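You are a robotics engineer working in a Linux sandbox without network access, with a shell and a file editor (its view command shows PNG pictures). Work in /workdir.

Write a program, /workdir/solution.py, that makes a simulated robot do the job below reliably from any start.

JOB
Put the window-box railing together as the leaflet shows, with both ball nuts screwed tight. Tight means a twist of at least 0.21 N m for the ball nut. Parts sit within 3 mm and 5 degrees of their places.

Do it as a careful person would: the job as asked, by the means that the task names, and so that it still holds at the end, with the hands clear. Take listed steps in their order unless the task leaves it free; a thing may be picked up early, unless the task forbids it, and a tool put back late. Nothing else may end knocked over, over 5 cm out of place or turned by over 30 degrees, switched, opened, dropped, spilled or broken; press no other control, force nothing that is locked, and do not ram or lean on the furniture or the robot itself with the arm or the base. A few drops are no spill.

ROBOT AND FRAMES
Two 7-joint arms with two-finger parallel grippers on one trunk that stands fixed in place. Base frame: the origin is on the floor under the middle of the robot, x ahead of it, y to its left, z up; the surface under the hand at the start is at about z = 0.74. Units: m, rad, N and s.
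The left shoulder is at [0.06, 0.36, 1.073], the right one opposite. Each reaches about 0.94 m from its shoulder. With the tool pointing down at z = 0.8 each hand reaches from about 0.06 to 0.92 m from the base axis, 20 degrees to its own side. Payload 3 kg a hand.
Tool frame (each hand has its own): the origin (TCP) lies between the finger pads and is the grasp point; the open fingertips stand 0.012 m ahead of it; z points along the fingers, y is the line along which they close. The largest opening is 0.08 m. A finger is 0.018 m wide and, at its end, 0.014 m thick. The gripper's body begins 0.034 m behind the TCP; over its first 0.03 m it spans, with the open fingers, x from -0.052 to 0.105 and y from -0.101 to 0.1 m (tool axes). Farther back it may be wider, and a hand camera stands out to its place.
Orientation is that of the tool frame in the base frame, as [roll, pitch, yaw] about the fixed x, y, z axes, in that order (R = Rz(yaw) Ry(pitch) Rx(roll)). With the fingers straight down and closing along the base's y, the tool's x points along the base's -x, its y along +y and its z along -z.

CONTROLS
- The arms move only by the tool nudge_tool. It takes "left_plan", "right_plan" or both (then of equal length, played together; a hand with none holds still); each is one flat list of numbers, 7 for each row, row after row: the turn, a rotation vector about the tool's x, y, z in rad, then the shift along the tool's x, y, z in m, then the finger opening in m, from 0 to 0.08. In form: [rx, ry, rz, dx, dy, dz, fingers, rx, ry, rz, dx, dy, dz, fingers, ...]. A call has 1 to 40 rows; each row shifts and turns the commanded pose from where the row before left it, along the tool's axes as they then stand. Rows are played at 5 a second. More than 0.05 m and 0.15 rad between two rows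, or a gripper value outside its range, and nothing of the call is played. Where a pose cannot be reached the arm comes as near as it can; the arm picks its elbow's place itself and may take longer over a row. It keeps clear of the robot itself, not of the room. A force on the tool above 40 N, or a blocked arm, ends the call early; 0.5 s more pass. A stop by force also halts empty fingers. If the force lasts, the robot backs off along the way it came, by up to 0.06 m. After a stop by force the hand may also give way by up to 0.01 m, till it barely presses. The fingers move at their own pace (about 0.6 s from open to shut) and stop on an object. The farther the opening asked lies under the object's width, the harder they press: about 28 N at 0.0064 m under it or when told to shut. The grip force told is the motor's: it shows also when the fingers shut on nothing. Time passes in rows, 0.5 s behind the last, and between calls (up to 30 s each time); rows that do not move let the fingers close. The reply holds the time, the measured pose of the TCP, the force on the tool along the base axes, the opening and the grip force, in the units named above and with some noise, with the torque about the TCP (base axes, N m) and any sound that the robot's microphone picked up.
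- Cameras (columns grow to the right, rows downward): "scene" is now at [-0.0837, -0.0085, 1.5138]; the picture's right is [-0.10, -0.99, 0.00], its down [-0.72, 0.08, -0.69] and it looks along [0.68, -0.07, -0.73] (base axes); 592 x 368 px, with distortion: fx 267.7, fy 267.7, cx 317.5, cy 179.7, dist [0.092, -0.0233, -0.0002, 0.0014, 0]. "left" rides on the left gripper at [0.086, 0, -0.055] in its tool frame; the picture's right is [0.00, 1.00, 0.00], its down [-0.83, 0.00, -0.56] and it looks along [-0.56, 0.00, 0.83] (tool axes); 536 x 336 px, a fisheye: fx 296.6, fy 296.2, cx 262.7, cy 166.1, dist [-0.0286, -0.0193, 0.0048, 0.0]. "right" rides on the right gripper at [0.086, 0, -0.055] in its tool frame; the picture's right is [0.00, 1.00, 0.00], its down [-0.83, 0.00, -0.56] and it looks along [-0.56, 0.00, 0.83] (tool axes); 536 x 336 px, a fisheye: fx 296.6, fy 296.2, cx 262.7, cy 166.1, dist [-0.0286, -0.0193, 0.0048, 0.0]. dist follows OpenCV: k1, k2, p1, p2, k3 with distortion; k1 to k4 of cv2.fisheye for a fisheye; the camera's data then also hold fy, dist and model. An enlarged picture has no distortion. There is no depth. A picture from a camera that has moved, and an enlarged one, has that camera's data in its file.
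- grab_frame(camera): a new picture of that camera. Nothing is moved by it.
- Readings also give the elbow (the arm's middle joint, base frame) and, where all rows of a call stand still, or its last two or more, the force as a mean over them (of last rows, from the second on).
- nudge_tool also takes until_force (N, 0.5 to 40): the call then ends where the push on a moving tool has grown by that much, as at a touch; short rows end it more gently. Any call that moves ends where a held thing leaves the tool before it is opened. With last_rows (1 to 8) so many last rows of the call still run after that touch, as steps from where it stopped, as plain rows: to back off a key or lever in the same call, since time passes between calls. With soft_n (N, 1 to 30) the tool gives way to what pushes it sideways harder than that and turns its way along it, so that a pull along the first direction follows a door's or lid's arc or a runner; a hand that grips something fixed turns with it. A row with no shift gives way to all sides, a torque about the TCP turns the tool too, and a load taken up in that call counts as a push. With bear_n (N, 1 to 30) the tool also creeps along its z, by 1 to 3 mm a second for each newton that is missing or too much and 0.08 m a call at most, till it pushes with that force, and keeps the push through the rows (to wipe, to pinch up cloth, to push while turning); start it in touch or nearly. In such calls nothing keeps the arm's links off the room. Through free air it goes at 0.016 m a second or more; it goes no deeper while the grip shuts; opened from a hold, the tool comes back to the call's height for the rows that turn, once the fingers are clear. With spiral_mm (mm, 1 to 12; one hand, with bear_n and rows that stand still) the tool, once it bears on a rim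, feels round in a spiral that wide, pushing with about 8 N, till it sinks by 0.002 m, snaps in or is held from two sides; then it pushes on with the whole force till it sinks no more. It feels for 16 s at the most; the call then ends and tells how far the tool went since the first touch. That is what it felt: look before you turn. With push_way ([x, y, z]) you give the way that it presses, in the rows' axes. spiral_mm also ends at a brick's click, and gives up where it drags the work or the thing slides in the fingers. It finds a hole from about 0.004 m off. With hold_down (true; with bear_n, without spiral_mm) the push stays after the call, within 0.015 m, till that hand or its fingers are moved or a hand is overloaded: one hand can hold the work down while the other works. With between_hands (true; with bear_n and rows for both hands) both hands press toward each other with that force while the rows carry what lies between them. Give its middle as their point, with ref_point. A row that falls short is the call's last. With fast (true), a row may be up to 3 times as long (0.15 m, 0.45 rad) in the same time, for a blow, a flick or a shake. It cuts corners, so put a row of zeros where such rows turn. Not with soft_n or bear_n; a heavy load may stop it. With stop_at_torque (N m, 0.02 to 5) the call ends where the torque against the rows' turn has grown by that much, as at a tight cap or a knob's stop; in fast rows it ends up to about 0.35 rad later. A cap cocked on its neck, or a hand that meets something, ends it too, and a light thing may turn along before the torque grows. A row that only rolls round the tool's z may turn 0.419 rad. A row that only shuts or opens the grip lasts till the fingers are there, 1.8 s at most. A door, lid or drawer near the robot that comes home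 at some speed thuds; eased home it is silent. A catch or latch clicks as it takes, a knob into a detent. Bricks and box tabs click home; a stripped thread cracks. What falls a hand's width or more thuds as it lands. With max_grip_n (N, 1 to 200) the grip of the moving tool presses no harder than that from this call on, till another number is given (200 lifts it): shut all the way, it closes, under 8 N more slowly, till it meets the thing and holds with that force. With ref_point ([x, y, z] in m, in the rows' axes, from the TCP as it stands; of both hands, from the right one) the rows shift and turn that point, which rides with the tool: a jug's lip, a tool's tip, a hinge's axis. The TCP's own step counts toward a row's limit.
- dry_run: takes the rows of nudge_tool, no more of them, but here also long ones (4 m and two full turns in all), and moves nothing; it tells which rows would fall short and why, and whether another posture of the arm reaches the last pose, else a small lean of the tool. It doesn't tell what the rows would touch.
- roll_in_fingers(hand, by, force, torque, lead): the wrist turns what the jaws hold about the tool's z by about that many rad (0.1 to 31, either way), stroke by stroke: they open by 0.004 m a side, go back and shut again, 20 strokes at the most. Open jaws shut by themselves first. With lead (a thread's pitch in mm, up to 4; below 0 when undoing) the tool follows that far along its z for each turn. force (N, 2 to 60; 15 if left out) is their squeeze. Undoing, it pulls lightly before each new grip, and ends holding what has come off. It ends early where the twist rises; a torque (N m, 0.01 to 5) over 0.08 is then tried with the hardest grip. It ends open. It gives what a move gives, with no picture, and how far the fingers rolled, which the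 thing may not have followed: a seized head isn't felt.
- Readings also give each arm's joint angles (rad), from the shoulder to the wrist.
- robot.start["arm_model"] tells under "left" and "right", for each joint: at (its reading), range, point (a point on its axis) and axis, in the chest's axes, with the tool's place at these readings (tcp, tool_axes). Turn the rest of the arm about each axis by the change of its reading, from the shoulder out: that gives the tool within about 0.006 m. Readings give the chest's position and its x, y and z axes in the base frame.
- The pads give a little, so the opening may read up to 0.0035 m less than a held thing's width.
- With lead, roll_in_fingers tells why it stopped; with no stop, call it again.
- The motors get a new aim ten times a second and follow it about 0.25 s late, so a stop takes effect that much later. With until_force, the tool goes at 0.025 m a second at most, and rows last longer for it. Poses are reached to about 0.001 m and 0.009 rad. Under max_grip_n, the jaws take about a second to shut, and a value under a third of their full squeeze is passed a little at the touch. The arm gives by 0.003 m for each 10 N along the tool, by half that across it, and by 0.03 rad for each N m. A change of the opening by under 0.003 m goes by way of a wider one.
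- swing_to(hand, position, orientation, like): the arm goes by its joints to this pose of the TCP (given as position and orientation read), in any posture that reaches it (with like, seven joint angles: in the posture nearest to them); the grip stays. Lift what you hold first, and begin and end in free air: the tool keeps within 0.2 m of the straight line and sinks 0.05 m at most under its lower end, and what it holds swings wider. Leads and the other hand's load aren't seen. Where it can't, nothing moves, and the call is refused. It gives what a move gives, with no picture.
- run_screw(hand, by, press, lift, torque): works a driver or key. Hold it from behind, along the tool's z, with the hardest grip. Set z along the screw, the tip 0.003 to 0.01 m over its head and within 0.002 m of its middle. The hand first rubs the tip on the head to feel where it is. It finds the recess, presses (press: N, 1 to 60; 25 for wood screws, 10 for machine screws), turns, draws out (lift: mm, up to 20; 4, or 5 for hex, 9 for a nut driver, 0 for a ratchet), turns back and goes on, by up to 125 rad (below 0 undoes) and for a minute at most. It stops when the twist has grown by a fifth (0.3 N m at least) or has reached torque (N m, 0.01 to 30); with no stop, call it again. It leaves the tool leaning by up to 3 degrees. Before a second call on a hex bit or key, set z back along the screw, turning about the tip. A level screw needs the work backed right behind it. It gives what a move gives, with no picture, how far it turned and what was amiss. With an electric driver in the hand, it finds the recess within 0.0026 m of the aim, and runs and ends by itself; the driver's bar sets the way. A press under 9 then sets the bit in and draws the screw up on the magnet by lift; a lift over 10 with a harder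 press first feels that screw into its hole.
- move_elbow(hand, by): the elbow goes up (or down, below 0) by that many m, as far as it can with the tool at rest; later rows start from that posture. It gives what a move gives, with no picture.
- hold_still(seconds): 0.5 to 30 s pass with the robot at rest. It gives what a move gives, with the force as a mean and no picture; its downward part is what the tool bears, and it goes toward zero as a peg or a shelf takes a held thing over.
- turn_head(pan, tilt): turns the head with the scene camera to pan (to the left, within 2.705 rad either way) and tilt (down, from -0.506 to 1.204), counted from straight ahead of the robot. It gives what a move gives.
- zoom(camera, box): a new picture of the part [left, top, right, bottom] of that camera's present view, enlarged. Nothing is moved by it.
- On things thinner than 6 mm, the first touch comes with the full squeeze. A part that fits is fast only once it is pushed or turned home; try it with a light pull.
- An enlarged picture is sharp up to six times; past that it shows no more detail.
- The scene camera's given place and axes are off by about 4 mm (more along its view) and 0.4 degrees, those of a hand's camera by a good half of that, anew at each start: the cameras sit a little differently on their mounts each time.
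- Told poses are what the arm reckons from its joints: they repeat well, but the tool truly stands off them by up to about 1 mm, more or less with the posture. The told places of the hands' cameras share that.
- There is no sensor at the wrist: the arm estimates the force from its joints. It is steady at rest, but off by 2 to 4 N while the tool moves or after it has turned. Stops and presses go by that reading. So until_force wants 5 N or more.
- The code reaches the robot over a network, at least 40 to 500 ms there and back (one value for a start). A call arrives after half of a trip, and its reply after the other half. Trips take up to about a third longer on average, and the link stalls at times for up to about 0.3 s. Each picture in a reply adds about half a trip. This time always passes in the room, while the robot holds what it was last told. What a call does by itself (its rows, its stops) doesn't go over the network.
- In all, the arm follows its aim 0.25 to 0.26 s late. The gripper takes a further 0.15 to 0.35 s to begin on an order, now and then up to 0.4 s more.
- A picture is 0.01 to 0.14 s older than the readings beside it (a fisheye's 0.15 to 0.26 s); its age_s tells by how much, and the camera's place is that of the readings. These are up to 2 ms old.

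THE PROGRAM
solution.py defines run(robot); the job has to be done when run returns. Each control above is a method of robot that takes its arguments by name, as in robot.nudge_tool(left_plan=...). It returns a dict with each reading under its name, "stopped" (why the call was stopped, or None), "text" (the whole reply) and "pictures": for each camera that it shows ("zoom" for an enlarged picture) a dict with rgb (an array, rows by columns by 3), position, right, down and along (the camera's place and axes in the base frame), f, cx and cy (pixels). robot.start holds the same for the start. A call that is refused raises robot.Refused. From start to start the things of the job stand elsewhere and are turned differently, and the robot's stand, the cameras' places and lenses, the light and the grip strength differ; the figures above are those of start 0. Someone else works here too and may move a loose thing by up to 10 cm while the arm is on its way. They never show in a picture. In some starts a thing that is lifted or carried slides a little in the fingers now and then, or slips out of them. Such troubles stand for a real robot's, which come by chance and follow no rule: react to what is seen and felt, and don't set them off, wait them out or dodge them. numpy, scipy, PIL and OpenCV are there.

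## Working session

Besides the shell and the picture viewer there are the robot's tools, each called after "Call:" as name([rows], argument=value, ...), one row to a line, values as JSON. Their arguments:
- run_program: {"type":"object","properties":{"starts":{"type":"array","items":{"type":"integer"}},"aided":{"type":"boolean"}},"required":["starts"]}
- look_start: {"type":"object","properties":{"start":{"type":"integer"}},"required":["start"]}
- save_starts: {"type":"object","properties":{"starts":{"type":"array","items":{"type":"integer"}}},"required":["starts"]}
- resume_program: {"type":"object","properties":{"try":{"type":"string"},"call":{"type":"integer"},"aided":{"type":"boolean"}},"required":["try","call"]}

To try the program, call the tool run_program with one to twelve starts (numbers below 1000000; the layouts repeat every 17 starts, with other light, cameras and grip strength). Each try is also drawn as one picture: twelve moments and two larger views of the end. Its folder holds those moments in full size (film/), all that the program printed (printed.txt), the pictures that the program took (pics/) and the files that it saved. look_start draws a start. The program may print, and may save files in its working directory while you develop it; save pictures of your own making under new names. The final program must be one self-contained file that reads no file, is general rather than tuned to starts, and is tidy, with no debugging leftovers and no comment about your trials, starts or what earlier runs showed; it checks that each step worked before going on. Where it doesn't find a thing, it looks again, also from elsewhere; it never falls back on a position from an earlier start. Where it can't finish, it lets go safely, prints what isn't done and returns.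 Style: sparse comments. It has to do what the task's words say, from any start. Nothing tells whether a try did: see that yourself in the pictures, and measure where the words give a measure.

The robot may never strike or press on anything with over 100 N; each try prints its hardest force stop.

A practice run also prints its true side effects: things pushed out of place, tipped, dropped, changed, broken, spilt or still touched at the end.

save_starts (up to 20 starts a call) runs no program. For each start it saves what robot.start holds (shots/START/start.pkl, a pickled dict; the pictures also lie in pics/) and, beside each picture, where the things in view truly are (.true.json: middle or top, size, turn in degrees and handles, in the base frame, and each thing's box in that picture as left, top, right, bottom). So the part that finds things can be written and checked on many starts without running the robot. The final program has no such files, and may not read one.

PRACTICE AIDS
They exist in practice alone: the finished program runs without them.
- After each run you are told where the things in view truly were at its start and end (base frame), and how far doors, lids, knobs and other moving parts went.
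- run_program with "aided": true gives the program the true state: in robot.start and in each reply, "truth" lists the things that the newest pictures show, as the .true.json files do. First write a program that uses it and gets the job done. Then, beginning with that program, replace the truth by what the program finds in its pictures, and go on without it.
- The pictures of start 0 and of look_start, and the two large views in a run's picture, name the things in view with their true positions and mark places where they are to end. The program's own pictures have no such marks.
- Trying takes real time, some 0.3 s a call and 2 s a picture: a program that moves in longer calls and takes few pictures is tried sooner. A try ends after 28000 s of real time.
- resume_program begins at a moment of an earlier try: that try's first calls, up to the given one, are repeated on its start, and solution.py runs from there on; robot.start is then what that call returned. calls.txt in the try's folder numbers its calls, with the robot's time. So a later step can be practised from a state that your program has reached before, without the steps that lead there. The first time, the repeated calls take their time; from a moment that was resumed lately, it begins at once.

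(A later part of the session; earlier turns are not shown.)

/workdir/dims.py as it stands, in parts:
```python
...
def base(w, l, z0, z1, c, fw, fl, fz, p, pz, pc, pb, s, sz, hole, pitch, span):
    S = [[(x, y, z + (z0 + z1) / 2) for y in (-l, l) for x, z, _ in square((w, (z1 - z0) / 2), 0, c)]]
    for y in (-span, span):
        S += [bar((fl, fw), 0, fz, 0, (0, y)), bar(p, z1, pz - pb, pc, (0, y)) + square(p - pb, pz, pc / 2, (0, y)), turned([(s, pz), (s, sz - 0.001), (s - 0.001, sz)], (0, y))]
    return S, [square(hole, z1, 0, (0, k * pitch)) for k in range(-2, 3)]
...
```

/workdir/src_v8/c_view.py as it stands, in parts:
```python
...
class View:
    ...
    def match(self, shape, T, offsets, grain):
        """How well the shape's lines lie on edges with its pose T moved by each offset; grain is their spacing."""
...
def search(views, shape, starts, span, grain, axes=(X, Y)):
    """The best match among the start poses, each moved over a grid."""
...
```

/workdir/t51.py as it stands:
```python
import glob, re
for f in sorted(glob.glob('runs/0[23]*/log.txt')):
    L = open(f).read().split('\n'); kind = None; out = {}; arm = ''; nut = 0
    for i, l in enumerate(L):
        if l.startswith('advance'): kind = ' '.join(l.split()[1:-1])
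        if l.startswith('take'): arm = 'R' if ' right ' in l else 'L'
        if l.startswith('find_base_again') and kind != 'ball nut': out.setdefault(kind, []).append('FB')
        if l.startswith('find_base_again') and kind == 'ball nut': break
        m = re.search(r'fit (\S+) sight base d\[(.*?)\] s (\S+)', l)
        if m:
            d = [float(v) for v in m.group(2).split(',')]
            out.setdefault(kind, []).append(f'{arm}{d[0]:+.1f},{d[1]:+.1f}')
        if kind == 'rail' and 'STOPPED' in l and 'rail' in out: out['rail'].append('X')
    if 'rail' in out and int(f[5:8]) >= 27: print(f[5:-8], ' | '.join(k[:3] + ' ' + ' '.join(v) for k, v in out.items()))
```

```bash
cd /workdir && cat o3.txt | cut -c1-300; cat lg.py; python3 lg.py 041_start70 185 320 q | cut -c1-220 | head -150
```

```text
028_start41 [0.59 0.  ] pocR0.9(z8 L50 y-0:-4,-7 1.1s) pocR0.9(z11 L82 y180:-10,-5 4.2s) [baR0.8(z21 L42 y0:0,0 7.7s) [ 0.04 -0.25]>[-0.09 -0.08] t24] [fiR0.0(z8 L39 y-90:0,0) [ 0.14 -0.05]>[-0.14 -0.19] t31] piL0.2(z2 L50 y0:-3,5) piL0.1(z3 L49 y0:0,0) piL0.1(z3 L50 y0:0,0 2.1s) piL0.1(z3 L30 y0:0,
031_start42 [ 0.64 -0.1 ] pocR0.9(z4 L54 y-0:0,-11) pocR1.0(z8 L81 y0:-4,-7 4.6s) [fiR1.0(z8 L31 y-0:0,0) [ 0.21 -0.04]>[-0.07 -0.05] t19] [fiR0.2(z7 L55 y-0:0,0 2.8s) [ 0.11 -0.03]>[-0.15  0.34] t83] piR0.6(z3 L53 y-0:0,0) piL0.3(z3 L44 y0:0,0) piL0.1(z3 L37 y-0:0,0) piL0.1(z3 L29 y-0:0,0) piL0.1(z
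import sys, re
f, a, b = sys.argv[1], int(sys.argv[2]), int(sys.argv[3]); n = 0; ref = 0
for l in open(f'/workdir/runs/{f}/log.txt'):
    m = re.match(r'  #(\d+)', l)
    if m: n = int(m.group(1))
    if a <= n <= b:
        if 'REFUSED' in l:
            ref += 1
            if ref > 1: continue
        elif m and 'nudge' not in l: ref = 0
        if l.startswith(('     STOPPED', 'STATE')) or (l.startswith('     truth') and 't' not in sys.argv[4:]): continue
        if m and 'q' in sys.argv[4:] and not ('stopped' in l or 'heard' in l or 'REFUSED' in l): continue
        l = re.sub(r' M\[.*?\]', '', l) if 'm' not in sys.argv[4:] else l
        l = re.sub(r"stopped in row (\d+) \(\w+ hand\): (.{25}).*", r'STOP\1 \2', l).replace("'until_force': ", 'uf').replace("'max_grip_n': ", 'g').replace(', ', ',').replace('nudge ', '').replace('np.float64', '')
        print(re.sub(r' +', ' ', l.strip())[:190])
seated picket 0.0
fit v036_seated seated picket d[0.2,0.1,-0.3,-1.7,-0.3,-1.5] s 0.97 like 0.87 cl 0.83
-> picket [ 0.59 -0.0494 0.8512] yaw -0 tilt 0
advance picket 0.056
take picket [0.5143 0.2906 0.8485] yaw -12 tilt 1 left cost 0.07 open 0.032 hand yaw 168 z [ 0.01 0.01 -1. ] > yaw -180 z [ 0. 0. -1.] at [0.59 0.006 0.786]
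fit v037_aim aim picket d[1.0,0.5,0.0,-10.6,11.9,5.9] s 0.99 like 0.64 cl 0.89
insert
#197 401.7 l 17 p[0.5413,0.0343,1.0003] w0.0 F[-2.4,-1.6,-1.1] q[0.2,2.0,-0.0,0.9,0.6] ['STOP16 the held thing left the t
TROUBLE a picket slipped out of the fingers
recover
look_round
inspect picket [ 0.5227 -0.0196 0.746 ] yaw -0 tilt 90
-> 0.67 picket [ 0.5234 -0.0193 0.7433] yaw -0 tilt 90 [-0.01 -1. 0. ]
missing {}
picket [ 0.5234 -0.0193 0.7433] yaw -0 tilt 90
picket [0.5712 0.284 0.8485] yaw -12 tilt 0
advance picket 0.056
take picket [0.5712 0.284 0.8485] yaw -12 tilt 0 left cost 0.07 open 0.032 hand yaw 168 z [ 0. -0. -1.] > yaw -180 z [ 0. 0. -1.] at [0.59 0.006 0.786]
fit v042_aim aim picket d[-0.3,-0.7,-0.0,2.9,-7.0,5.0] s 0.18 like 0.49 cl 0.05
TROUBLE a picket is not where it was
recover
look_round
inspect picket [0.5171 0.0036 0.7784] yaw 3 tilt 109
-> 0.51 picket [0.517 0.0037 0.7781] yaw 3 tilt 109 [ 0.05 -0.94 -0.33]
missing {}
picket [0.5679 0.2805 0.8485] yaw -12 tilt 0
picket [0.517 0.0037 0.7781] yaw 3 tilt 109
advance picket 0.056
take picket [0.5679 0.2805 0.8485] yaw -12 tilt 0 left cost 0.08 open 0.032 hand yaw 78 z [ 0. -0. -1.] > yaw -180 z [ 0. 0. -1.] at [0.59 0.006 0.786]
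fit v048_aim aim picket d[-0.2,-1.8,-0.0,-10.1,2.6,0.9] s 0.95 like 0.73 cl 0.83
insert
fit v049_sight measure picket d[-0.7,0.6,-0.5,-18.9,-0.1,0.0] s 0.94 like 0.84 cl 0.81
fit v049_sight measure picket d[-0.5,-1.7,1.6,-12.9,1.8,-0.3] s 0.75 like 0.86 cl 0.79
fit v049_sight sight base d[-0.3,0.3,-0.0,-0.0,-0.0,1.2] s 0.68 cl 0.57
seated picket 0.056
fit v050_seated seated picket d[-0.0,-0.1,-1.0,-1.6,-9.9,4.6] s 0.97 like 0.92 cl 0.84
-> picket [0.5888 0.0064 0.8505] yaw 0 tilt 1
advance picket 0.112
take picket [0.517 0.0037 0.7781] yaw 3 tilt 109 right cost 0.68 open 0.032 hand yaw -87 z [-0.01 0.15 -0.99]
fit v051_aim aim picket d[0.6,-0.0,-0.1,0.0,-8.2,-0.0] s 0.34 like -0.03 cl 0.04
TROUBLE a picket is not where it was
recover
look_round
inspect picket [ 0.5229 -0.0198 0.7445] yaw -0 tilt 90
-> 0.72 picket [ 0.5239 -0.0184 0.741 ] yaw -0 tilt 90 [-0.01 -1. 0. ]
missing {}
picket [ 0.5239 -0.0184 0.741 ] yaw -0 tilt 90
advance picket 0.112
carry picket collar [ 0.5199 -0.1297 0.7484] yaw -90 tilt 0 right cost 1.63 open 0.080 hand yaw -150 z [ 0.13 0.07 -0.99] > yaw 0 z [-0.15 -0. -0.99] at [0.395 0.115 0.74 ] picket collar [0.
take picket collar [ 0.5199 -0.1297 0.7484] yaw -90 tilt 0 right cost 1.63 open 0.080 hand yaw -150 z [ 0.13 0.07 -0.99] > yaw 0 z [-0.15 -0. -0.99] at [0.395 0.115 0.74 ]
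fit v055_aim settle picket collar d[0.5,0.1,-0.0,-0.0,-0.0,-94.0] s 0.70 like 0.76 cl 0.51
#252 519.2 r 3 {uf8} p[0.5168,-0.119,0.7635] w0.0796 F[1.3,-0.5,-0.7] q[-0.1,2.4,-0.2,0.1,0.5] ["STOP3 the force on the tool cha
#253 520.2 r 1 {uf8} p[0.5166,-0.1188,0.7634] w0.0796 F[-0.5,-1.7,0.5] q[-0.1,2.4,-0.2,0.1,0.5] ["STOP1 the force on the tool cha
TROUBLE the grasp missed a picket collar
recover
look_round
inspect picket collar [ 0.5197 -0.1376 0.7484] yaw 67 tilt 0
fit v057_inspect settle picket collar d[-0.2,-0.3,-0.0,0.0,-0.0,-12.8] s 0.97 like 0.70 cl 0.88
fit v057_inspect settle picket collar d[-1.3,-0.0,-0.0,0.0,-0.0,-13.3] s 0.64 like 0.53 cl 0.42
fit v057_inspect settle picket collar d[-0.7,-0.4,-0.0,0.0,-0.0,-15.1] s 0.51 like 0.68 cl 0.60
fit v057_inspect settle picket collar d[-0.0,-0.1,-0.0,0.0,-0.0,-12.0] s 0.50 like 0.68 cl 0.76
-> 0.97 picket collar [ 0.5195 -0.1378 0.7484] yaw 66 tilt 0 [-0. -0. 1.]
inspect picket [ 0.5268 -0.0181 0.7451] yaw 1 tilt 90
-> 0.42 picket [ 0.5265 -0.0181 0.7456] yaw 1 tilt 90 [ 0.02 -1. 0. ]
inspect picket [ 0.5262 -0.0183 0.7461] yaw 1 tilt 89
-> 0.38 picket [ 0.5262 -0.0181 0.7461] yaw 1 tilt 89 [ 0.02 -1. 0.01]
inspect picket [ 0.5274 -0.0183 0.7405] yaw -1 tilt 90
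-> 0.61 picket [ 0.5265 -0.0167 0.7397] yaw -0 tilt 90 [-0. -1. 0.01]
missing {}
picket collar [ 0.5195 -0.1378 0.7484] yaw 66 tilt 0
picket [ 0.5265 -0.0167 0.7397] yaw -0 tilt 90
advance picket 0.112
carry picket collar [ 0.5195 -0.1378 0.7484] yaw 66 tilt 0 right cost 1.54 open 0.055 hand yaw -159 z [ 0.28 0.11 -0.96] > yaw 0 z [-0.3 -0. -0.96] at [0.395 0.115 0.74 ] picket collar [0.39
take picket collar [ 0.5195 -0.1378 0.7484] yaw 66 tilt 0 right cost 1.54 open 0.055 hand yaw -159 z [ 0.28 0.11 -0.96] > yaw 0 z [-0.3 -0. -0.96] at [0.395 0.115 0.74 ]
fit v066_aim settle picket collar d[0.3,0.5,-0.0,0.0,-0.0,-2.1] s 0.86 like 0.79 cl 0.90
set_down
#283 602.5 r 9 {uf7} p[0.3958,0.1157,0.756] w0.0357 F[1.4,-0.9,-1.1] q[0.6,1.9,-0.3,0.8,-2.1] ["STOP9 the force on the tool cha
advance picket 0.112
carry rail [ 0.4519 -0.0122 0.747 ] yaw -1 tilt 0 left cost 0.25 open 0.049 hand yaw 89 z [-0. -0. -1.] > yaw -180 z [ 0. 0. -1.] at [0.545 0.43 0.74 ] rail [0.5447 0.4303 0.747 ] yaw 90 til
take rail [ 0.4519 -0.0122 0.747 ] yaw -1 tilt 0 left cost 0.25 open 0.049 hand yaw 89 z [-0. -0. -1.] > yaw -180 z [ 0. 0. -1.] at [0.545 0.43 0.74 ]
fit v067_aim settle rail d[0.4,-0.1,0.0,-0.0,0.0,0.6] s 0.75 like 0.72 cl 0.87
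set_down
#300 657.4 l 9 {uf7} p[0.5447,0.4305,0.7572] w0.0299 F[1.5,2.2,-3.6] q[-0.1,2.4,0.2,0.3,-0.3] ["STOP9 the force on the tool cha
advance picket 0.112
TROUBLE no picket can be reached
recover
look_round
inspect picket [ 0.527 -0.0189 0.7451] yaw 1 tilt 90
-> 0.66 picket [ 0.5274 -0.0185 0.744 ] yaw 1 tilt 90 [ 0.02 -1. 0.01]
missing {}
picket [ 0.5274 -0.0185 0.744 ] yaw 1 tilt 90
advance picket 0.112
TROUBLE no picket can be reached
recover
look_round
inspect picket [ 0.5271 -0.0191 0.745 ] yaw 1 tilt 90
-> 0.66 picket [ 0.5273 -0.0187 0.7442] yaw 1 tilt 89 [ 0.02 -1. 0.01]
missing {}
picket [ 0.5273 -0.0187 0.7442] yaw 1 tilt 89
advance picket 0.112
TROUBLE no picket can be reached
recover
look_round
inspect picket [ 0.527 -0.0191 0.7453] yaw 1 tilt 90
-> 0.65 picket [ 0.5272 -0.0187 0.7446] yaw 1 tilt 89 [ 0.02 -1. 0.01]
missing {}
picket [ 0.5272 -0.0187 0.7446] yaw 1 tilt 89
advance picket 0.112
TROUBLE no picket can be reached
Traceback (most recent call last):
File "solution.py",line 1851,in g
try: r = f(self,*a,**k)
~^^^^^^^^^^^^^^^
File "solution.py",line 1726,in advance
raise Trouble(f'no {kind} can be reached',near=parts[0].middle)
<run_path>.Trouble: no picket can be reached

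During handling of the above exception,another exception occurred:

Traceback (most recent call last):
File "solution.py",line 1900,in run
try: _run(_Robot(robot))
~~~~^^^^^^^^^^^^^^^
File "solution.py",line 1779,in run
stage()
~~~~~^^
File "solution.py",line 1767,in assemble
self.complete(kind,y)
~~~~~~~~~~~~~^^^^^^^^^
File "solution.py",line 1755,in complete
self.advance(kind,y)
~~~~~~~~~~~~^^^^^^^^^
File "solution.py",line 1855,in g
if len(_T) >= 4 and len(set(_T[-4:])) == 1 and 'slipped' not in _T[-1]: raise SystemError('repeats')
^^^^^^^^^^^^^^^^^^^^^^^^^^^^
SystemError: repeats
```

View /workdir/runs/041_start70/film.png

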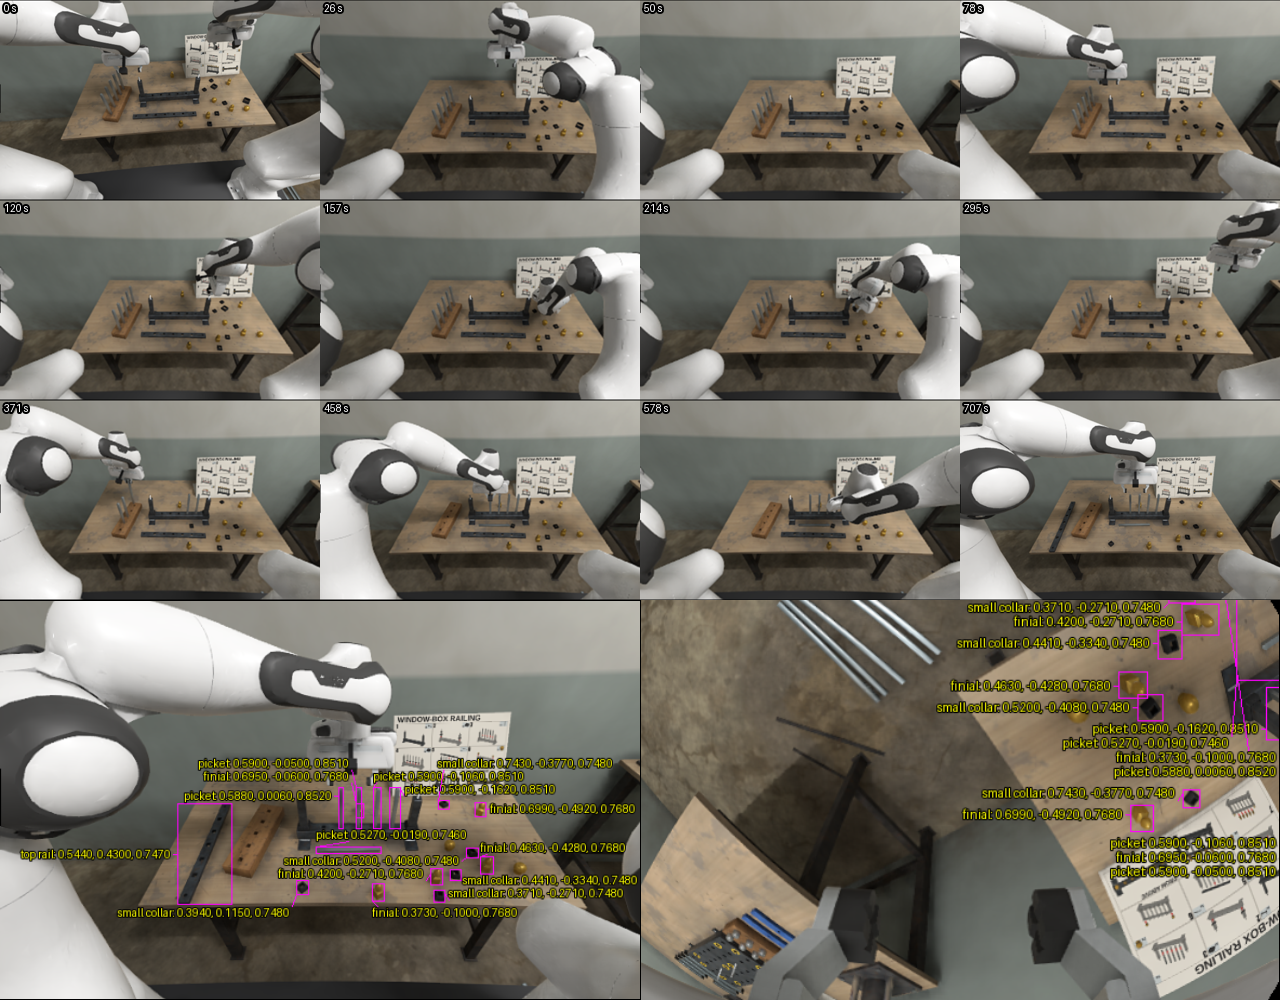

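```bash
cd /workdir && cat > t52.py <<'EOF'
import glob, re
for f in sorted(glob.glob('runs/*/log.txt')):
    L = open(f).read().split('\n'); base = None; last = ''
    for i, l in enumerate(L):
        m = re.match(r'\s+base \[(.*?)\]', l)
        if m: base = [float(v) for v in m.group(1).split()]
        if l.startswith('  #'): last = l
        if l.startswith('advance'): adv = l
        if 'TROUBLE a picket slipped' in l:
            p = re.search(r'p\[(.*?)\]', last).group(1)
            found = next((k for k in L[i:] if re.match(r'\s+picket \[.*tilt (\d\d+)', k)), None)
            print(f[5:-8], adv, 'base', base and base[:2], 'hand', p, '->', found)
EOF
python3 t52.py; ls runs/*/log.txt | wc -l
```

```text
93Traceback (most recent call last):
  File "/workdir/t52.py", line 12, in <module>
    print(f[5:-8], adv, 'base', base and base[:2], 'hand', p, '->', found)
                   ^^^
NameError: name 'adv' is not defined
```

```bash
cd /workdir && python3 t51.py | grep ^041 | cut -c1-330; python3 lg.py 041_start67 355 520 q m | grep -E "rail miss|STOP|sight|take|base \[|TROUBLE" | cut -c1-170 | head -120
```

```text
#355 766.5 l 9 {uf7} p[0.4431,0.5468,0.7656] w0.0218 F[1.1,0.5,0.1] M[0.03,0.03,-0.02] q[0.2,2.6,0.5,-0.0,-0.9] ["STOP9 the force on the tool cha
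take rail [0.4257 0.1966 0.747 ] yaw -3 tilt 0 left cost 0.18 open 0.050 hand yaw 87 z [-0. -0. -1.] > yaw 90 z [ 0. -0. -1.] at [0.589 0.101 0.954]
rail miss [0.2,-0.7,0.8,4.0,3.6,0.2]
fit v061_sight measure rail d[-0.5,-0.2,0.0,2.2,-0.1,6.0] s 0.65 like 0.00 cl 0.52
fit v061_sight measure rail d[-0.2,-0.2,2.0,6.0,0.1,5.2] s 0.53 like 0.00 cl 0.54
fit v061_sight sight base d[0.4,-0.0,0.0,-0.0,0.0,0.7] s 0.90 cl 0.78
rail miss [0.3,-0.7,-0.2,0.2,-1.7,4.3]
rail miss [0.6,0.4,0.1,-4.8,-3.6,-7.7]
rail miss [-0.9,0.1,-0.5,0.2,5.5,2.2]
rail miss [0.1,-0.2,0.7,7.2,-3.7,2.2]
#373 794.6 l 10 {uf10} p[0.589,0.1002,0.9708] w0.0298 F[0.4,-1.2,-2.1] M[0.45,0.09,0.03] q[0.1,2.0,-0.0,0.9,-1.1] ["STOP4 the force on the tool cha
rail miss [-0.4,-0.2,41.2,4.2,-2.7,2.3]
#374 796.4 l 21 {uf14} p[0.5886,0.0997,0.9708] w0.0298 F[0.3,-0.5,-2.0] M[0.07,0.09,0.09] q[0.1,2.0,-0.0,0.9,-1.1] ["STOP5 the force on the tool cha
rail miss [0.0,0.2,41.2,2.2,-1.7,2.3]
rail miss [0.3,-0.4,0.1,-2.0,0.0,0.0]
rail miss [-0.1,-0.4,-1.0,0.2,-1.7,2.3]
fit v062_sight measure rail d[0.1,-0.1,-0.3,3.3,-0.1,0.4] s 0.62 like 0.00 cl 0.51
fit v062_sight measure rail d[-0.1,-0.1,-0.9,-49.8,0.2,-3.8] s 0.51 like 0.00 cl 0.47
fit v062_sight sight base d[0.2,0.1,0.0,-0.0,-0.0,0.0] s 0.83 cl 0.75
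rail miss [-0.2,0.1,0.7,2.6,3.4,0.7]
#380 803.1 l 10 {uf10} p[0.5887,0.1007,0.9709] w0.0298 F[-0.8,-0.6,-1.9] M[0.19,-0.12,-0.03] q[0.1,2.0,-0.0,0.9,-1.1] ["STOP4 the force on the tool cha
rail miss [-0.3,0.5,41.0,7.6,5.4,0.7]
#381 804.9 l 21 {uf14} p[0.5885,0.1002,0.9709] w0.0298 F[0.5,2.2,-2.5] M[-0.34,0.03,-0.12] q[0.1,2.0,-0.0,0.9,-1.1] ["STOP6 the force on the tool cha
rail miss [-0.0,1.0,41.0,5.6,3.4,0.7]
rail miss [0.6,-0.4,-0.1,-13.0,-2.9,-4.0]
rail miss [-0.3,0.3,-0.3,3.5,-1.8,-2.3]
fit v063_sight measure rail d[-0.0,-0.1,-0.1,0.1,0.0,-0.5] s 0.62 like 0.00 cl 0.54
fit v063_sight measure rail d[0.0,-1.2,-0.1,-62.5,-0.2,-0.1] s 0.62 like 0.00 cl 0.51
fit v063_sight sight base d[0.1,0.1,0.0,0.0,-0.0,-0.5] s 0.87 cl 0.77
rail miss [-1.0,-0.4,0.2,0.7,1.4,4.2]
rail miss [0.6,-0.2,-0.0,-1.3,1.5,-4.8]
rail miss [0.5,0.5,-0.0,4.7,1.4,4.2]
rail miss [-0.4,0.1,-0.2,0.7,1.4,-4.8]
rail miss [0.6,-0.3,0.4,-6.3,0.5,4.2]
#391 815.2 l 10 {uf10} p[0.5887,0.0986,0.9708] w0.0298 F[0.1,1.8,-1.7] M[-0.16,-0.08,0.17] q[0.1,2.0,-0.0,0.9,-1.1] ["STOP4 the force on the tool cha
rail miss [-0.2,0.1,40.9,2.7,3.4,4.2]
#392 817.1 l 21 {uf14} p[0.5891,0.0985,0.9708] w0.0298 F[0.3,-1.0,-3.2] M[0.25,0.13,-0.14] q[0.1,2.0,-0.0,0.9,-1.1] ["STOP6 the force on the tool cha
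rail miss [-0.6,0.2,40.9,2.7,-0.7,4.2]
rail miss [0.8,-0.7,-0.3,-6.0,-7.0,2.1]
rail miss [0.3,0.5,-0.7,1.7,-0.7,-2.8]
fit v064_sight measure rail d[0.0,0.2,0.1,3.0,0.1,-0.6] s 0.66 like 0.00 cl 0.54
fit v064_sight measure rail d[0.0,-0.8,0.0,-69.8,-0.0,-0.2] s 0.61 like 0.00 cl 0.50
fit v064_sight sight base d[0.1,0.0,0.0,0.0,-0.0,-0.3] s 0.86 cl 0.79
rail miss [0.0,0.1,0.0,-0.3,3.5,-3.4]
#398 823.9 l 10 {uf10} p[0.5884,0.1,0.9709] w0.0298 F[1.4,0.2,-2.2] M[-0.1,0.16,0.16] q[0.1,2.0,-0.0,0.9,-1.1] ["STOP4 the force on the tool cha
rail miss [-0.0,0.1,41.0,3.7,5.5,-3.4]
#399 825.8 l 21 {uf14} p[0.5885,0.1,0.9709] w0.0298 F[-0.3,-1.6,-1.1] M[0.15,0.08,-0.17] q[0.1,2.0,-0.0,0.9,-1.1] ["STOP6 the force on the tool cha
rail miss [-0.1,0.1,41.0,3.7,5.5,-3.4]
rail miss [-0.3,-0.4,-0.5,-6.0,0.0,-0.0]
TROUBLE a rail does not go on
#403 835.0 l 9 {uf7} p[0.4241,0.1984,0.7573] w0.0298 F[0.5,-1.3,-3.6] M[0.04,-0.07,-0.01] q[0.0,2.7,-0.2,0.1,-1.1] ["STOP9 the force on the tool cha
base [0.5893 0.1013 0.8425] yaw 0 tilt 0
take rail [0.4243 0.1993 0.747 ] yaw 177 tilt 0 right cost 0.36 open 0.050 hand yaw -93 z [-0. -0. -1.] > yaw -90 z [ 0. -0. -1.] at [0.589 0.101 0.954]
rail miss [1.6,0.1,-0.3,-2.0,3.6,-3.3]
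fit v068_sight measure rail d[-0.3,0.3,-1.3,-8.4,0.1,4.6] s 0.70 like 0.00 cl 0.55
fit v068_sight measure rail d[-0.3,-0.4,1.5,8.0,0.0,4.4] s 0.70 like 0.00 cl 0.54
fit v068_sight sight base d[0.4,-2.0,-0.0,-0.0,-0.0,1.5] s 0.87 cl 0.77
rail miss [-0.7,0.8,0.1,0.6,3.7,4.4]
rail miss [-0.4,-0.2,-0.2,-1.4,3.7,2.4]
rail miss [0.6,-0.6,-0.2,1.5,-5.5,-5.7]
rail miss [-0.2,0.4,-0.2,-1.4,3.7,3.4]
rail miss [0.2,0.2,0.4,0.6,-5.5,2.3]
#430 881.0 r 10 {uf10} p[0.5906,0.0998,0.9717] w0.0298 F[-0.3,0.7,-2.6] M[-0.2,-0.1,0.13] q[-0.0,1.5,0.0,1.0,-0.9] ["STOP4 the force on the tool cha
rail miss [0.9,-0.3,40.3,-4.4,-8.5,2.3]
#431 882.9 r 21 {uf14} p[0.5899,0.1,0.9717] w0.0298 F[-1.0,1.4,-3.2] M[-0.15,-0.12,-0.04] q[-0.0,1.5,0.0,1.0,-0.9] ["STOP6 the force on the tool cha
rail miss [0.2,0.1,40.3,2.5,-5.5,-5.7]
rail miss [-0.1,0.3,-0.7,1.0,-0.0,-0.0]
rail miss [-0.6,-1.0,0.4,-1.4,3.7,2.4]
fit v069_sight measure rail d[-0.0,-0.0,-0.0,-15.0,0.1,-2.1] s 0.72 like 0.00 cl 0.57
fit v069_sight measure rail d[0.0,-0.3,2.9,2.5,-0.0,-2.2] s 0.71 like 0.00 cl 0.57
fit v069_sight sight base d[0.1,-1.8,-0.0,-0.0,-0.0,1.5] s 0.82 cl 0.78
rail miss [-0.5,0.1,0.3,0.6,1.7,2.3]
rail miss [0.3,0.6,-0.2,2.6,1.7,-6.7]
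rail miss [0.3,-0.4,-0.4,-2.4,1.7,2.3]
rail miss [-0.1,0.2,0.5,0.6,-5.5,2.1]
#440 892.4 r 10 {uf10} p[0.5898,0.1016,0.9717] w0.0298 F[0.0,2.1,-2.5] M[-0.15,0.09,0.03] q[0.0,1.5,0.0,1.0,-0.9] ["STOP4 the force on the tool cha
rail miss [0.2,0.3,40.2,-6.4,-6.5,4.1]
#441 894.3 r 21 {uf14} p[0.59,0.1021,0.9717] w0.0298 F[0.3,-0.3,-2.2] M[0.21,-0.08,-0.02] q[0.0,1.5,0.0,1.0,-0.9] ["STOP6 the force on the tool cha
rail miss [0.4,0.9,40.2,-0.4,-4.5,4.2]
rail miss [-0.6,-0.4,0.1,5.0,8.2,-1.8]
rail miss [0.1,-0.6,-0.7,-2.4,-1.5,2.2]
fit v070_sight measure rail d[0.0,0.6,-0.0,-8.1,0.1,-2.0] s 0.68 like 0.00 cl 0.54
fit v070_sight measure rail d[0.0,-0.3,1.5,26.5,0.2,-1.7] s 0.68 like 0.00 cl 0.54
fit v070_sight sight base d[0.3,-1.6,-0.0,-0.0,0.0,1.0] s 0.83 cl 0.77
rail miss [-0.0,0.1,-0.1,1.4,-4.4,-6.8]
rail miss [0.3,-0.1,0.1,5.4,3.7,0.4]
#448 902.3 r 10 {uf10} p[0.5902,0.0986,0.9719] w0.0298 F[0.0,0.1,-3.4] M[-0.03,-0.05,-0.09] q[0.0,1.5,0.0,1.0,-0.9] ["STOP4 the force on the tool cha
rail miss [0.4,0.2,40.4,-5.6,-1.4,2.3]
#449 904.3 r 21 {uf14} p[0.5902,0.0982,0.9718] w0.0298 F[-0.1,-0.4,-1.3] M[0.06,0.1,0.01] q[0.0,1.6,0.0,1.0,-0.9] ["STOP7 the force on the tool cha
rail miss [0.4,-0.1,40.3,0.4,-3.4,2.2]
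rail miss [-0.6,0.1,-0.7,1.0,-0.0,-0.0]
rail miss [-0.2,-0.2,0.4,-2.6,1.7,0.4]
fit v071_sight measure rail d[-0.0,0.7,0.0,-10.8,0.0,-0.2] s 0.68 like 0.00 cl 0.54
fit v071_sight measure rail d[-0.0,-0.0,1.4,25.9,0.1,-0.2] s 0.69 like 0.00 cl 0.53
fit v071_sight sight base d[0.4,-1.8,-0.0,-0.0,-0.0,0.9] s 0.82 cl 0.71
rail miss [-0.7,0.4,0.7,-0.4,1.8,-4.8]
rail miss [-0.7,0.5,0.5,1.6,1.8,3.2]
rail miss [0.6,-0.6,-0.7,1.6,1.8,3.2]
rail miss [0.3,0.5,0.2,-0.4,-5.4,-1.1]
#458 914.4 r 10 {uf10} p[0.5899,0.0992,0.9716] w0.0298 F[1.1,0.5,-1.5] M[0.04,0.09,0.1] q[0.1,1.6,-0.0,1.0,-0.9] ["STOP4 the force on the tool cha
rail miss [0.2,0.4,40.1,-5.4,-8.4,-3.2]
#459 916.4 r 21 {uf14} p[0.5899,0.0995,0.9716] w0.0298 F[1.5,-0.3,-2.4] M[0.04,0.08,0.02] q[0.1,1.6,-0.0,1.0,-0.9] ["STOP6 the force on the tool cha
rail miss [0.1,0.7,40.1,-5.4,-0.4,-2.9]
rail miss [-0.4,-1.1,-0.2,5.0,-0.0,-0.0]
TROUBLE a rail does not go on
#462 923.2 r 1 p[0.4241,0.1908,0.7965] w0.0 F[0.9,-0.2,-0.1] M[0.14,-0.08,0.0] q[0.1,1.8,-0.1,0.6,-0.5] ['STOP1 the held thing left the t
base [0.5901 0.0998 0.8425] yaw -0 tilt 0
take rail [0.4239 0.1656 0.747 ] yaw -3 tilt 0 right cost 0.23 open 0.050 hand yaw -93 z [ 0. -0. -1.] > yaw -90 z [ 0. 0. -1.] at [0.59 0.1 0.954]
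rail miss [-1.1,-1.8,-0.4,5.0,-3.6,-8.1]
fit v078_sight measure rail d[-0.4,0.2,-0.6,-0.5,0.2,1.0] s 0.77 like 0.00 cl 0.73
fit v078_sight measure rail d[-0.4,0.2,0.8,-3.9,0.2,0.8] s 0.78 like 0.00 cl 0.73
fit v078_sight sight base d[-0.4,-1.4,-0.0,-0.0,-0.0,2.9] s 0.83 cl 0.79
rail miss [0.8,0.8,0.5,2.5,1.8,3.9]
rail miss [-0.7,-0.4,-0.3,-5.5,1.8,-1.1]
rail miss [0.2,0.3,0.3,-4.5,1.8,-1.1]
rail miss [0.6,0.3,2.7,-0.5,-4.4,-1.1]
take ball nut [ 0.5222 -0.3311 0.7586] yaw -3 tilt 0 right cost 0.05 open 0.052 hand yaw -138 z [ 0. -0. -1.] > yaw 180 z [ 0. 0. -1.] at [ 0.59 -0.075 0.945]
fit v081_sight measure ball nut d[-0.2,0.5,-1.0,19.6,-0.0,0.1] s 0.54 like 0.94 cl 0.82
fit v081_sight measure ball nut d[0.1,-1.5,1.9,8.4,1.4,0.3] s 0.58 like 0.96 cl 0.83
fit v081_sight sight base d[0.4,0.6,-0.0,-0.0,-0.0,0.2] s 0.70 cl 0.85
```

```bash
cd /workdir && sed -i 's/base = None; last = .."*/base = None; last = adv = ""/' t52.py && python3 t52.py; sed -n 1,200p runs/041_start67/log.txt | grep -v "^  #" | head -40 | cut -c1-150; grep -n "rail" runs/041_start67/log.txt | grep -v miss | head -8 | cut -c1-200; ls runs/041_start67/*.jpg | head -12; cat mz.py; cat off2.py
```

```text
019_start8  base [0.6404, -0.1002] hand 0.6145, 0.2323, 0.9856 -> None
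022_start16 advance picket -0.112 base [0.5905, 0.1002] hand 0.5166, 0.4507, 0.9855 -> None
022_start16 advance picket 0.0 base [0.5905, 0.1002] hand 0.6189, 0.4601, 0.9865 -> None
022_start5 advance picket 0.0 base [0.6911, 0.0008] hand 0.6102, 0.3455, 0.986 -> None
025_start4 advance picket 0.112 base None hand 0.7903, 0.1908, 0.9807 ->    picket [0.798  0.1823 0.743 ] yaw 73 tilt 89
027_start18 advance picket 0.112 base [0.69, -0.0481] hand 0.6396, 0.2654, 1.0063 -> None
027_start20 advance picket 0.056 base [0.5904, -0.0003] hand 0.545, 0.134, 1.0057 ->    picket [0.5394 0.0234 0.7433] yaw -4 tilt 89
027_start23 advance picket 0.0 base [0.5893, 0.0505] hand 0.6543, 0.331, 0.9857 -> None
027_start23 advance picket 0.112 base [0.5893, 0.0505] hand 0.5844, 0.3314, 1.0058 -> None
027_start25 advance picket -0.056 base [0.6402, -0.0987] hand 0.8231, 0.2387, 1.0053 ->    picket [1.085  0.2606 0.7469] yaw -0 tilt 90
027_start25 advance picket 0.0 base [0.6402, -0.0987] hand 0.719, 0.2354, 1.0054 -> None
027_start25 advance picket 0.0 base [0.6402, -0.0987] hand 0.6674, 0.2344, 1.0039 -> None
027_start28 advance picket -0.112 base [0.5906, -0.0001] hand 0.466, 0.371, 1.0055 ->    picket [0.5628 0.1384 0.7879] yaw -86 tilt 117
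027_start28 advance picket 0.112 base [0.5906, -0.0001] hand 0.5131, 0.1566, 1.0047 ->    picket [0.5628 0.1384 0.7879] yaw -86 tilt 117
028_start49 advance picket 0.0 base [0.6906, 0.0007] hand 0.6908, 0.3101, 0.9857 -> None
031_start53 advance picket 0.056 base [0.59, -0.05] hand 0.517, 0.2925, 0.9863 -> None
041_start70 advance picket 0.056 base [0.5898, -0.0497] hand 0.5413, 0.0343, 1.0003 ->    picket [ 0.5234 -0.0193  0.7433] yaw -0 tilt 90
survey
look_round
  missing {}
  mounts [[0.6, 2.9, -0.2, 4.3, -3.5, 2.7], [1.2, -1.9, 0.8, 1.8, 1.7, 0.6]]
  missing {}
   base [0.5889 0.1009 0.8425] yaw -0 tilt 0
   rack [0.5647 0.4534 0.76  ] yaw 5 tilt 0
   leaflet [ 0.8862 -0.1606  0.8685] yaw -1 tilt 0
   picket [0.4667 0.4435 0.8485] yaw 5 tilt 0
   picket [0.5144 0.4508 0.8485] yaw 5 tilt 0
   picket [0.5673 0.4553 0.8485] yaw 5 tilt 0
   picket [0.6185 0.4603 0.8485] yaw 5 tilt 0
   picket [0.6701 0.4649 0.8485] yaw 5 tilt 0
   rail [0.4257 0.1966 0.747 ] yaw -3 tilt 0
   picket collar [ 0.4737 -0.1443  0.7484] yaw 18 tilt 0
   picket collar [ 0.6557 -0.3229  0.7484] yaw 62 tilt 0
   picket collar [ 0.4221 -0.1562  0.7484] yaw 57 tilt 0
   post collar [ 0.6634 -0.2578  0.7493] yaw 78 tilt 0
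   picket collar [ 0.7519 -0.0834  0.7484] yaw 38 tilt 0
   finial [ 0.6326 -0.1589  0.7677] yaw 30 tilt 0
   ball nut [ 0.4306 -0.2932  0.7586] yaw 1 tilt 0
   post collar [ 0.4149 -0.0851  0.7493] yaw 12 tilt 0
   finial [ 0.6455 -0.3808  0.7677] yaw 5 tilt 0
   ball nut [ 0.5222 -0.3311  0.7586] yaw -3 tilt 0
   finial [ 0.6636 -0.2068  0.7677] yaw 7 tilt 0
   finial [ 0.3848 -0.3956  0.7677] yaw 69 tilt 0
   picket collar [0.4801 0.0786 0.7484] yaw 23 tilt 0
   finial [0.7273 0.0212 0.7677] yaw -2 tilt 0
STATE 64 rss 451
advance post collar -0.175
take post collar [ 0.4149 -0.0851  0.7493] yaw 12 tilt 0 right cost 0.91 open 0.059 hand yaw -78 z [ 0.03 -0.15 -0.99] > yaw -90 z [-0.   -0.15 -0.99]
     fit v020_aim settle post collar d[-0.5, 0.2, -0.0, -0.0, -0.0, 0.4] s 0.86 like 0.60 cl 0.87
insert
     fit v021_sight measure post collar d[-0.3, -0.1, -0.9, 11.3, -0.6, 0.3] s 0.84 like 0.69 cl 0.73
     fit v021_sight measure post collar d[-0.2, -1.3, 1.9, -35.9, -0.3, 0.3] s 0.86 like 0.70 cl 0.74
     fit v021_sight sight base d[0.9, -0.6, -0.0, -0.0, 0.0, 0.2] s 0.69 cl 0.70
lower
SHORT BACK 0.04
seated post collar -0.175
     fit v022_seated seated post collar d[1.0, 0.6, -0.6, -0.0, 0.0, -5.3] s 0.76 like 0.00 cl 0.78
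36:   rail [0.4257 0.1966 0.747 ] yaw -3 tilt 0
412:advance rail 0.0
432:advance rail 0.0
433:take rail [0.4257 0.1966 0.747 ] yaw -3 tilt 0 left cost 0.18 open 0.050 hand yaw 87 z [-0. -0. -1.] > yaw 90 z [ 0. -0. -1.] at [0.589 0.101 0.954]
436:     fit v060_aim settle rail d[0.6, -0.3, -0.0, -0.0, 0.0, -2.1] s 0.62 like 0.72 cl 0.60
444:     fit v061_sight measure rail d[-0.5, -0.2, 0.0, 2.2, -0.1, 6.0] s 0.65 like 0.00 cl 0.52
445:     fit v061_sight measure rail d[-0.2, -0.2, 2.0, 6.0, 0.1, 5.2] s 0.53 like 0.00 cl 0.54
465:     fit v062_sight measure rail d[0.1, -0.1, -0.3, 3.3, -0.1, 0.4] s 0.62 like 0.00 cl 0.51
runs/041_start67/v001_survey_view.jpg
runs/041_start67/v002_survey_view.jpg
runs/041_start67/v003_survey_view.jpg
runs/041_start67/v004_survey_view.jpg
runs/041_start67/v005_survey_view.jpg
runs/041_start67/v006_get_bearings.jpg
runs/041_start67/v007_get_bearings.jpg
runs/041_start67/v008_get_bearings.jpg
runs/041_start67/v009_get_bearings.jpg
runs/041_start67/v010_get_bearings.jpg
runs/041_start67/v011_survey_view.jpg
runs/041_start67/v012_survey_view.jpg
import sys, pickle, numpy as np, cv2, glob
from PIL import Image
def mont(files, out, cols=3, size=536, gam=0.7):
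    ims=[]
    for f in files:
        im = pickle.load(open(f,'rb'))['rgb'] if f.endswith('pkl') else np.array(Image.open(f).convert('RGB'))
        im=(255*(im/255.)**gam).astype(np.uint8)
        s=size/max(im.shape[:2])
        if abs(s-1)>1e-3: im=cv2.resize(im,None,fx=s,fy=s,interpolation=cv2.INTER_AREA if s<1 else cv2.INTER_CUBIC)
        ims.append((f,im))
    H=max(i.shape[0] for f,i in ims); out_=[]
    for f,im in ims:
        c=np.zeros((H,size,3),np.uint8); c[:im.shape[0],:im.shape[1]]=im[:H,:size]
        cv2.putText(c,f.split('/')[-1][:-4],(4,14),0,0.5,(255,255,0),1); out_.append(c)
    while len(out_)%cols: out_.append(out_[0]*0)
    Image.fromarray(np.vstack([np.hstack(out_[i:i+cols]) for i in range(0,len(out_),cols)])).save(out)
if __name__=='__main__':
    mont(sys.argv[4:], sys.argv[1], int(sys.argv[2]), int(sys.argv[3]))
from off import *
import zlib
np.set_printoptions(suppress=True, linewidth=200)
def restore(path):
    st = pickle.loads(zlib.decompress(open(path, 'rb').read())); job = Job.__new__(Job); job.robot = None; job.arms = []; job.home = None; job.__dict__.update(st['rest'])
    for d in st['arms']:
        a = Arm.__new__(Arm); a.__dict__.update(d); a.robot = None; a.held = None; job.arms.append(a)
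    th = lambda t: t and Thing(*t)
    job.base, job.rack, job.leaflet = th(st['base']), th(st['rack']), th(st['leaflet']); job.loose = [th(t) for t in st['loose']]
    job.fitted = {k: th(t) for k, t in st['fitted'].items()}; job.bare = st['bare'] * 1.0
    job.grasps, job.doubts = [], []
    if getattr(job, 'table', None) is None: job.table = np.ones(CELLS, bool)
    job.shore = cv2.distanceTransform(job.table.astype(np.uint8), cv2.DIST_L2, 3) * CELL
    return job
```

```bash
cd /workdir && cat off.py; ls runs/041_start67/*.jpg | sed -n 11,20p; python3 mz.py m.png 3 520 runs/041_start67/v011*.jpg runs/041_start67/v012*.jpg runs/041_start67/v013*.jpg runs/041_start67/v060*.jpg runs/041_start67/v061*.jpg runs/041_start67/v078*.jpg
```

```text
import pickle, glob, json, sys, time, os
from PIL import Image
for _f in sorted(glob.glob('/workdir/src/*.py')): exec(compile(open(_f).read(), _f, 'exec'))
class Fake:
    def __init__(s, n): s.start = pickle.load(open(f'/workdir/shots/{n % 17}/start.pkl', 'rb'))
def loadv(f, mount=None):
    z = pickle.load(open(f, 'rb'))
    if 'png' in z: z['rgb'] = cv2.imdecode(z['png'], 1)
    v = View(z, z.get('mount') if mount is None else mount); v.z = z; v.name = os.path.basename(f)[:-4]
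    if 'tool' in z: v.tool = z['tool']; v.hand = v.blockers = [(finger_shape(z['width']), v.tool)]
    return v
def draw(views, items, out, cols=3, size=536, gam=0.7):
    ims = []
    for k, v in enumerate(views):
        im = (255 * (v.rgb / 255.) ** gam).astype(np.uint8)
        for shape, T in (items(k) if callable(items) else items):
            P, uv, n = v.lines(shape, T, 4 * max(1, 536 / size) / v.scale(apply(T, shape.corners)))
            for u in uv: cv2.circle(im, tuple((u * 16).astype(int)), 8, (255, 0, 0), -1, cv2.LINE_AA, 4)
        c = np.zeros((size, size, 3), np.uint8); s = size / max(im.shape[:2]); im = cv2.resize(im, None, fx=s, fy=s, interpolation=cv2.INTER_AREA); c[:im.shape[0], :im.shape[1]] = im[:size, :size]
        cv2.putText(c, getattr(v, 'name', ''), (4, 14), 0, 0.45, (255, 255, 0), 1); ims.append(c)
    while len(ims) % cols: ims.append(ims[0] * 0)
    Image.fromarray(np.vstack([np.hstack(ims[i:i + cols]) for i in range(0, len(ims), cols)])).save(out)
def truth(n):
    T = {}
    for c in ('scene', 'left', 'right'):
        for t in json.load(open(f'/workdir/shots/{n % 17}/pics/000_{c}.true.json'))['things']: T[(t['name'], tuple(t['centre']))] = t
    return list(T.values())
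runs/041_start67/v011_survey_view.jpg
runs/041_start67/v012_survey_view.jpg
runs/041_start67/v013_survey_view.jpg
runs/041_start67/v014_survey_view.jpg
runs/041_start67/v015_get_bearings.jpg
runs/041_start67/v016_get_bearings.jpg
runs/041_start67/v017_get_bearings.jpg
runs/041_start67/v018_get_bearings.jpg
runs/041_start67/v019_get_bearings.jpg
runs/041_start67/v020_aim.jpg
```

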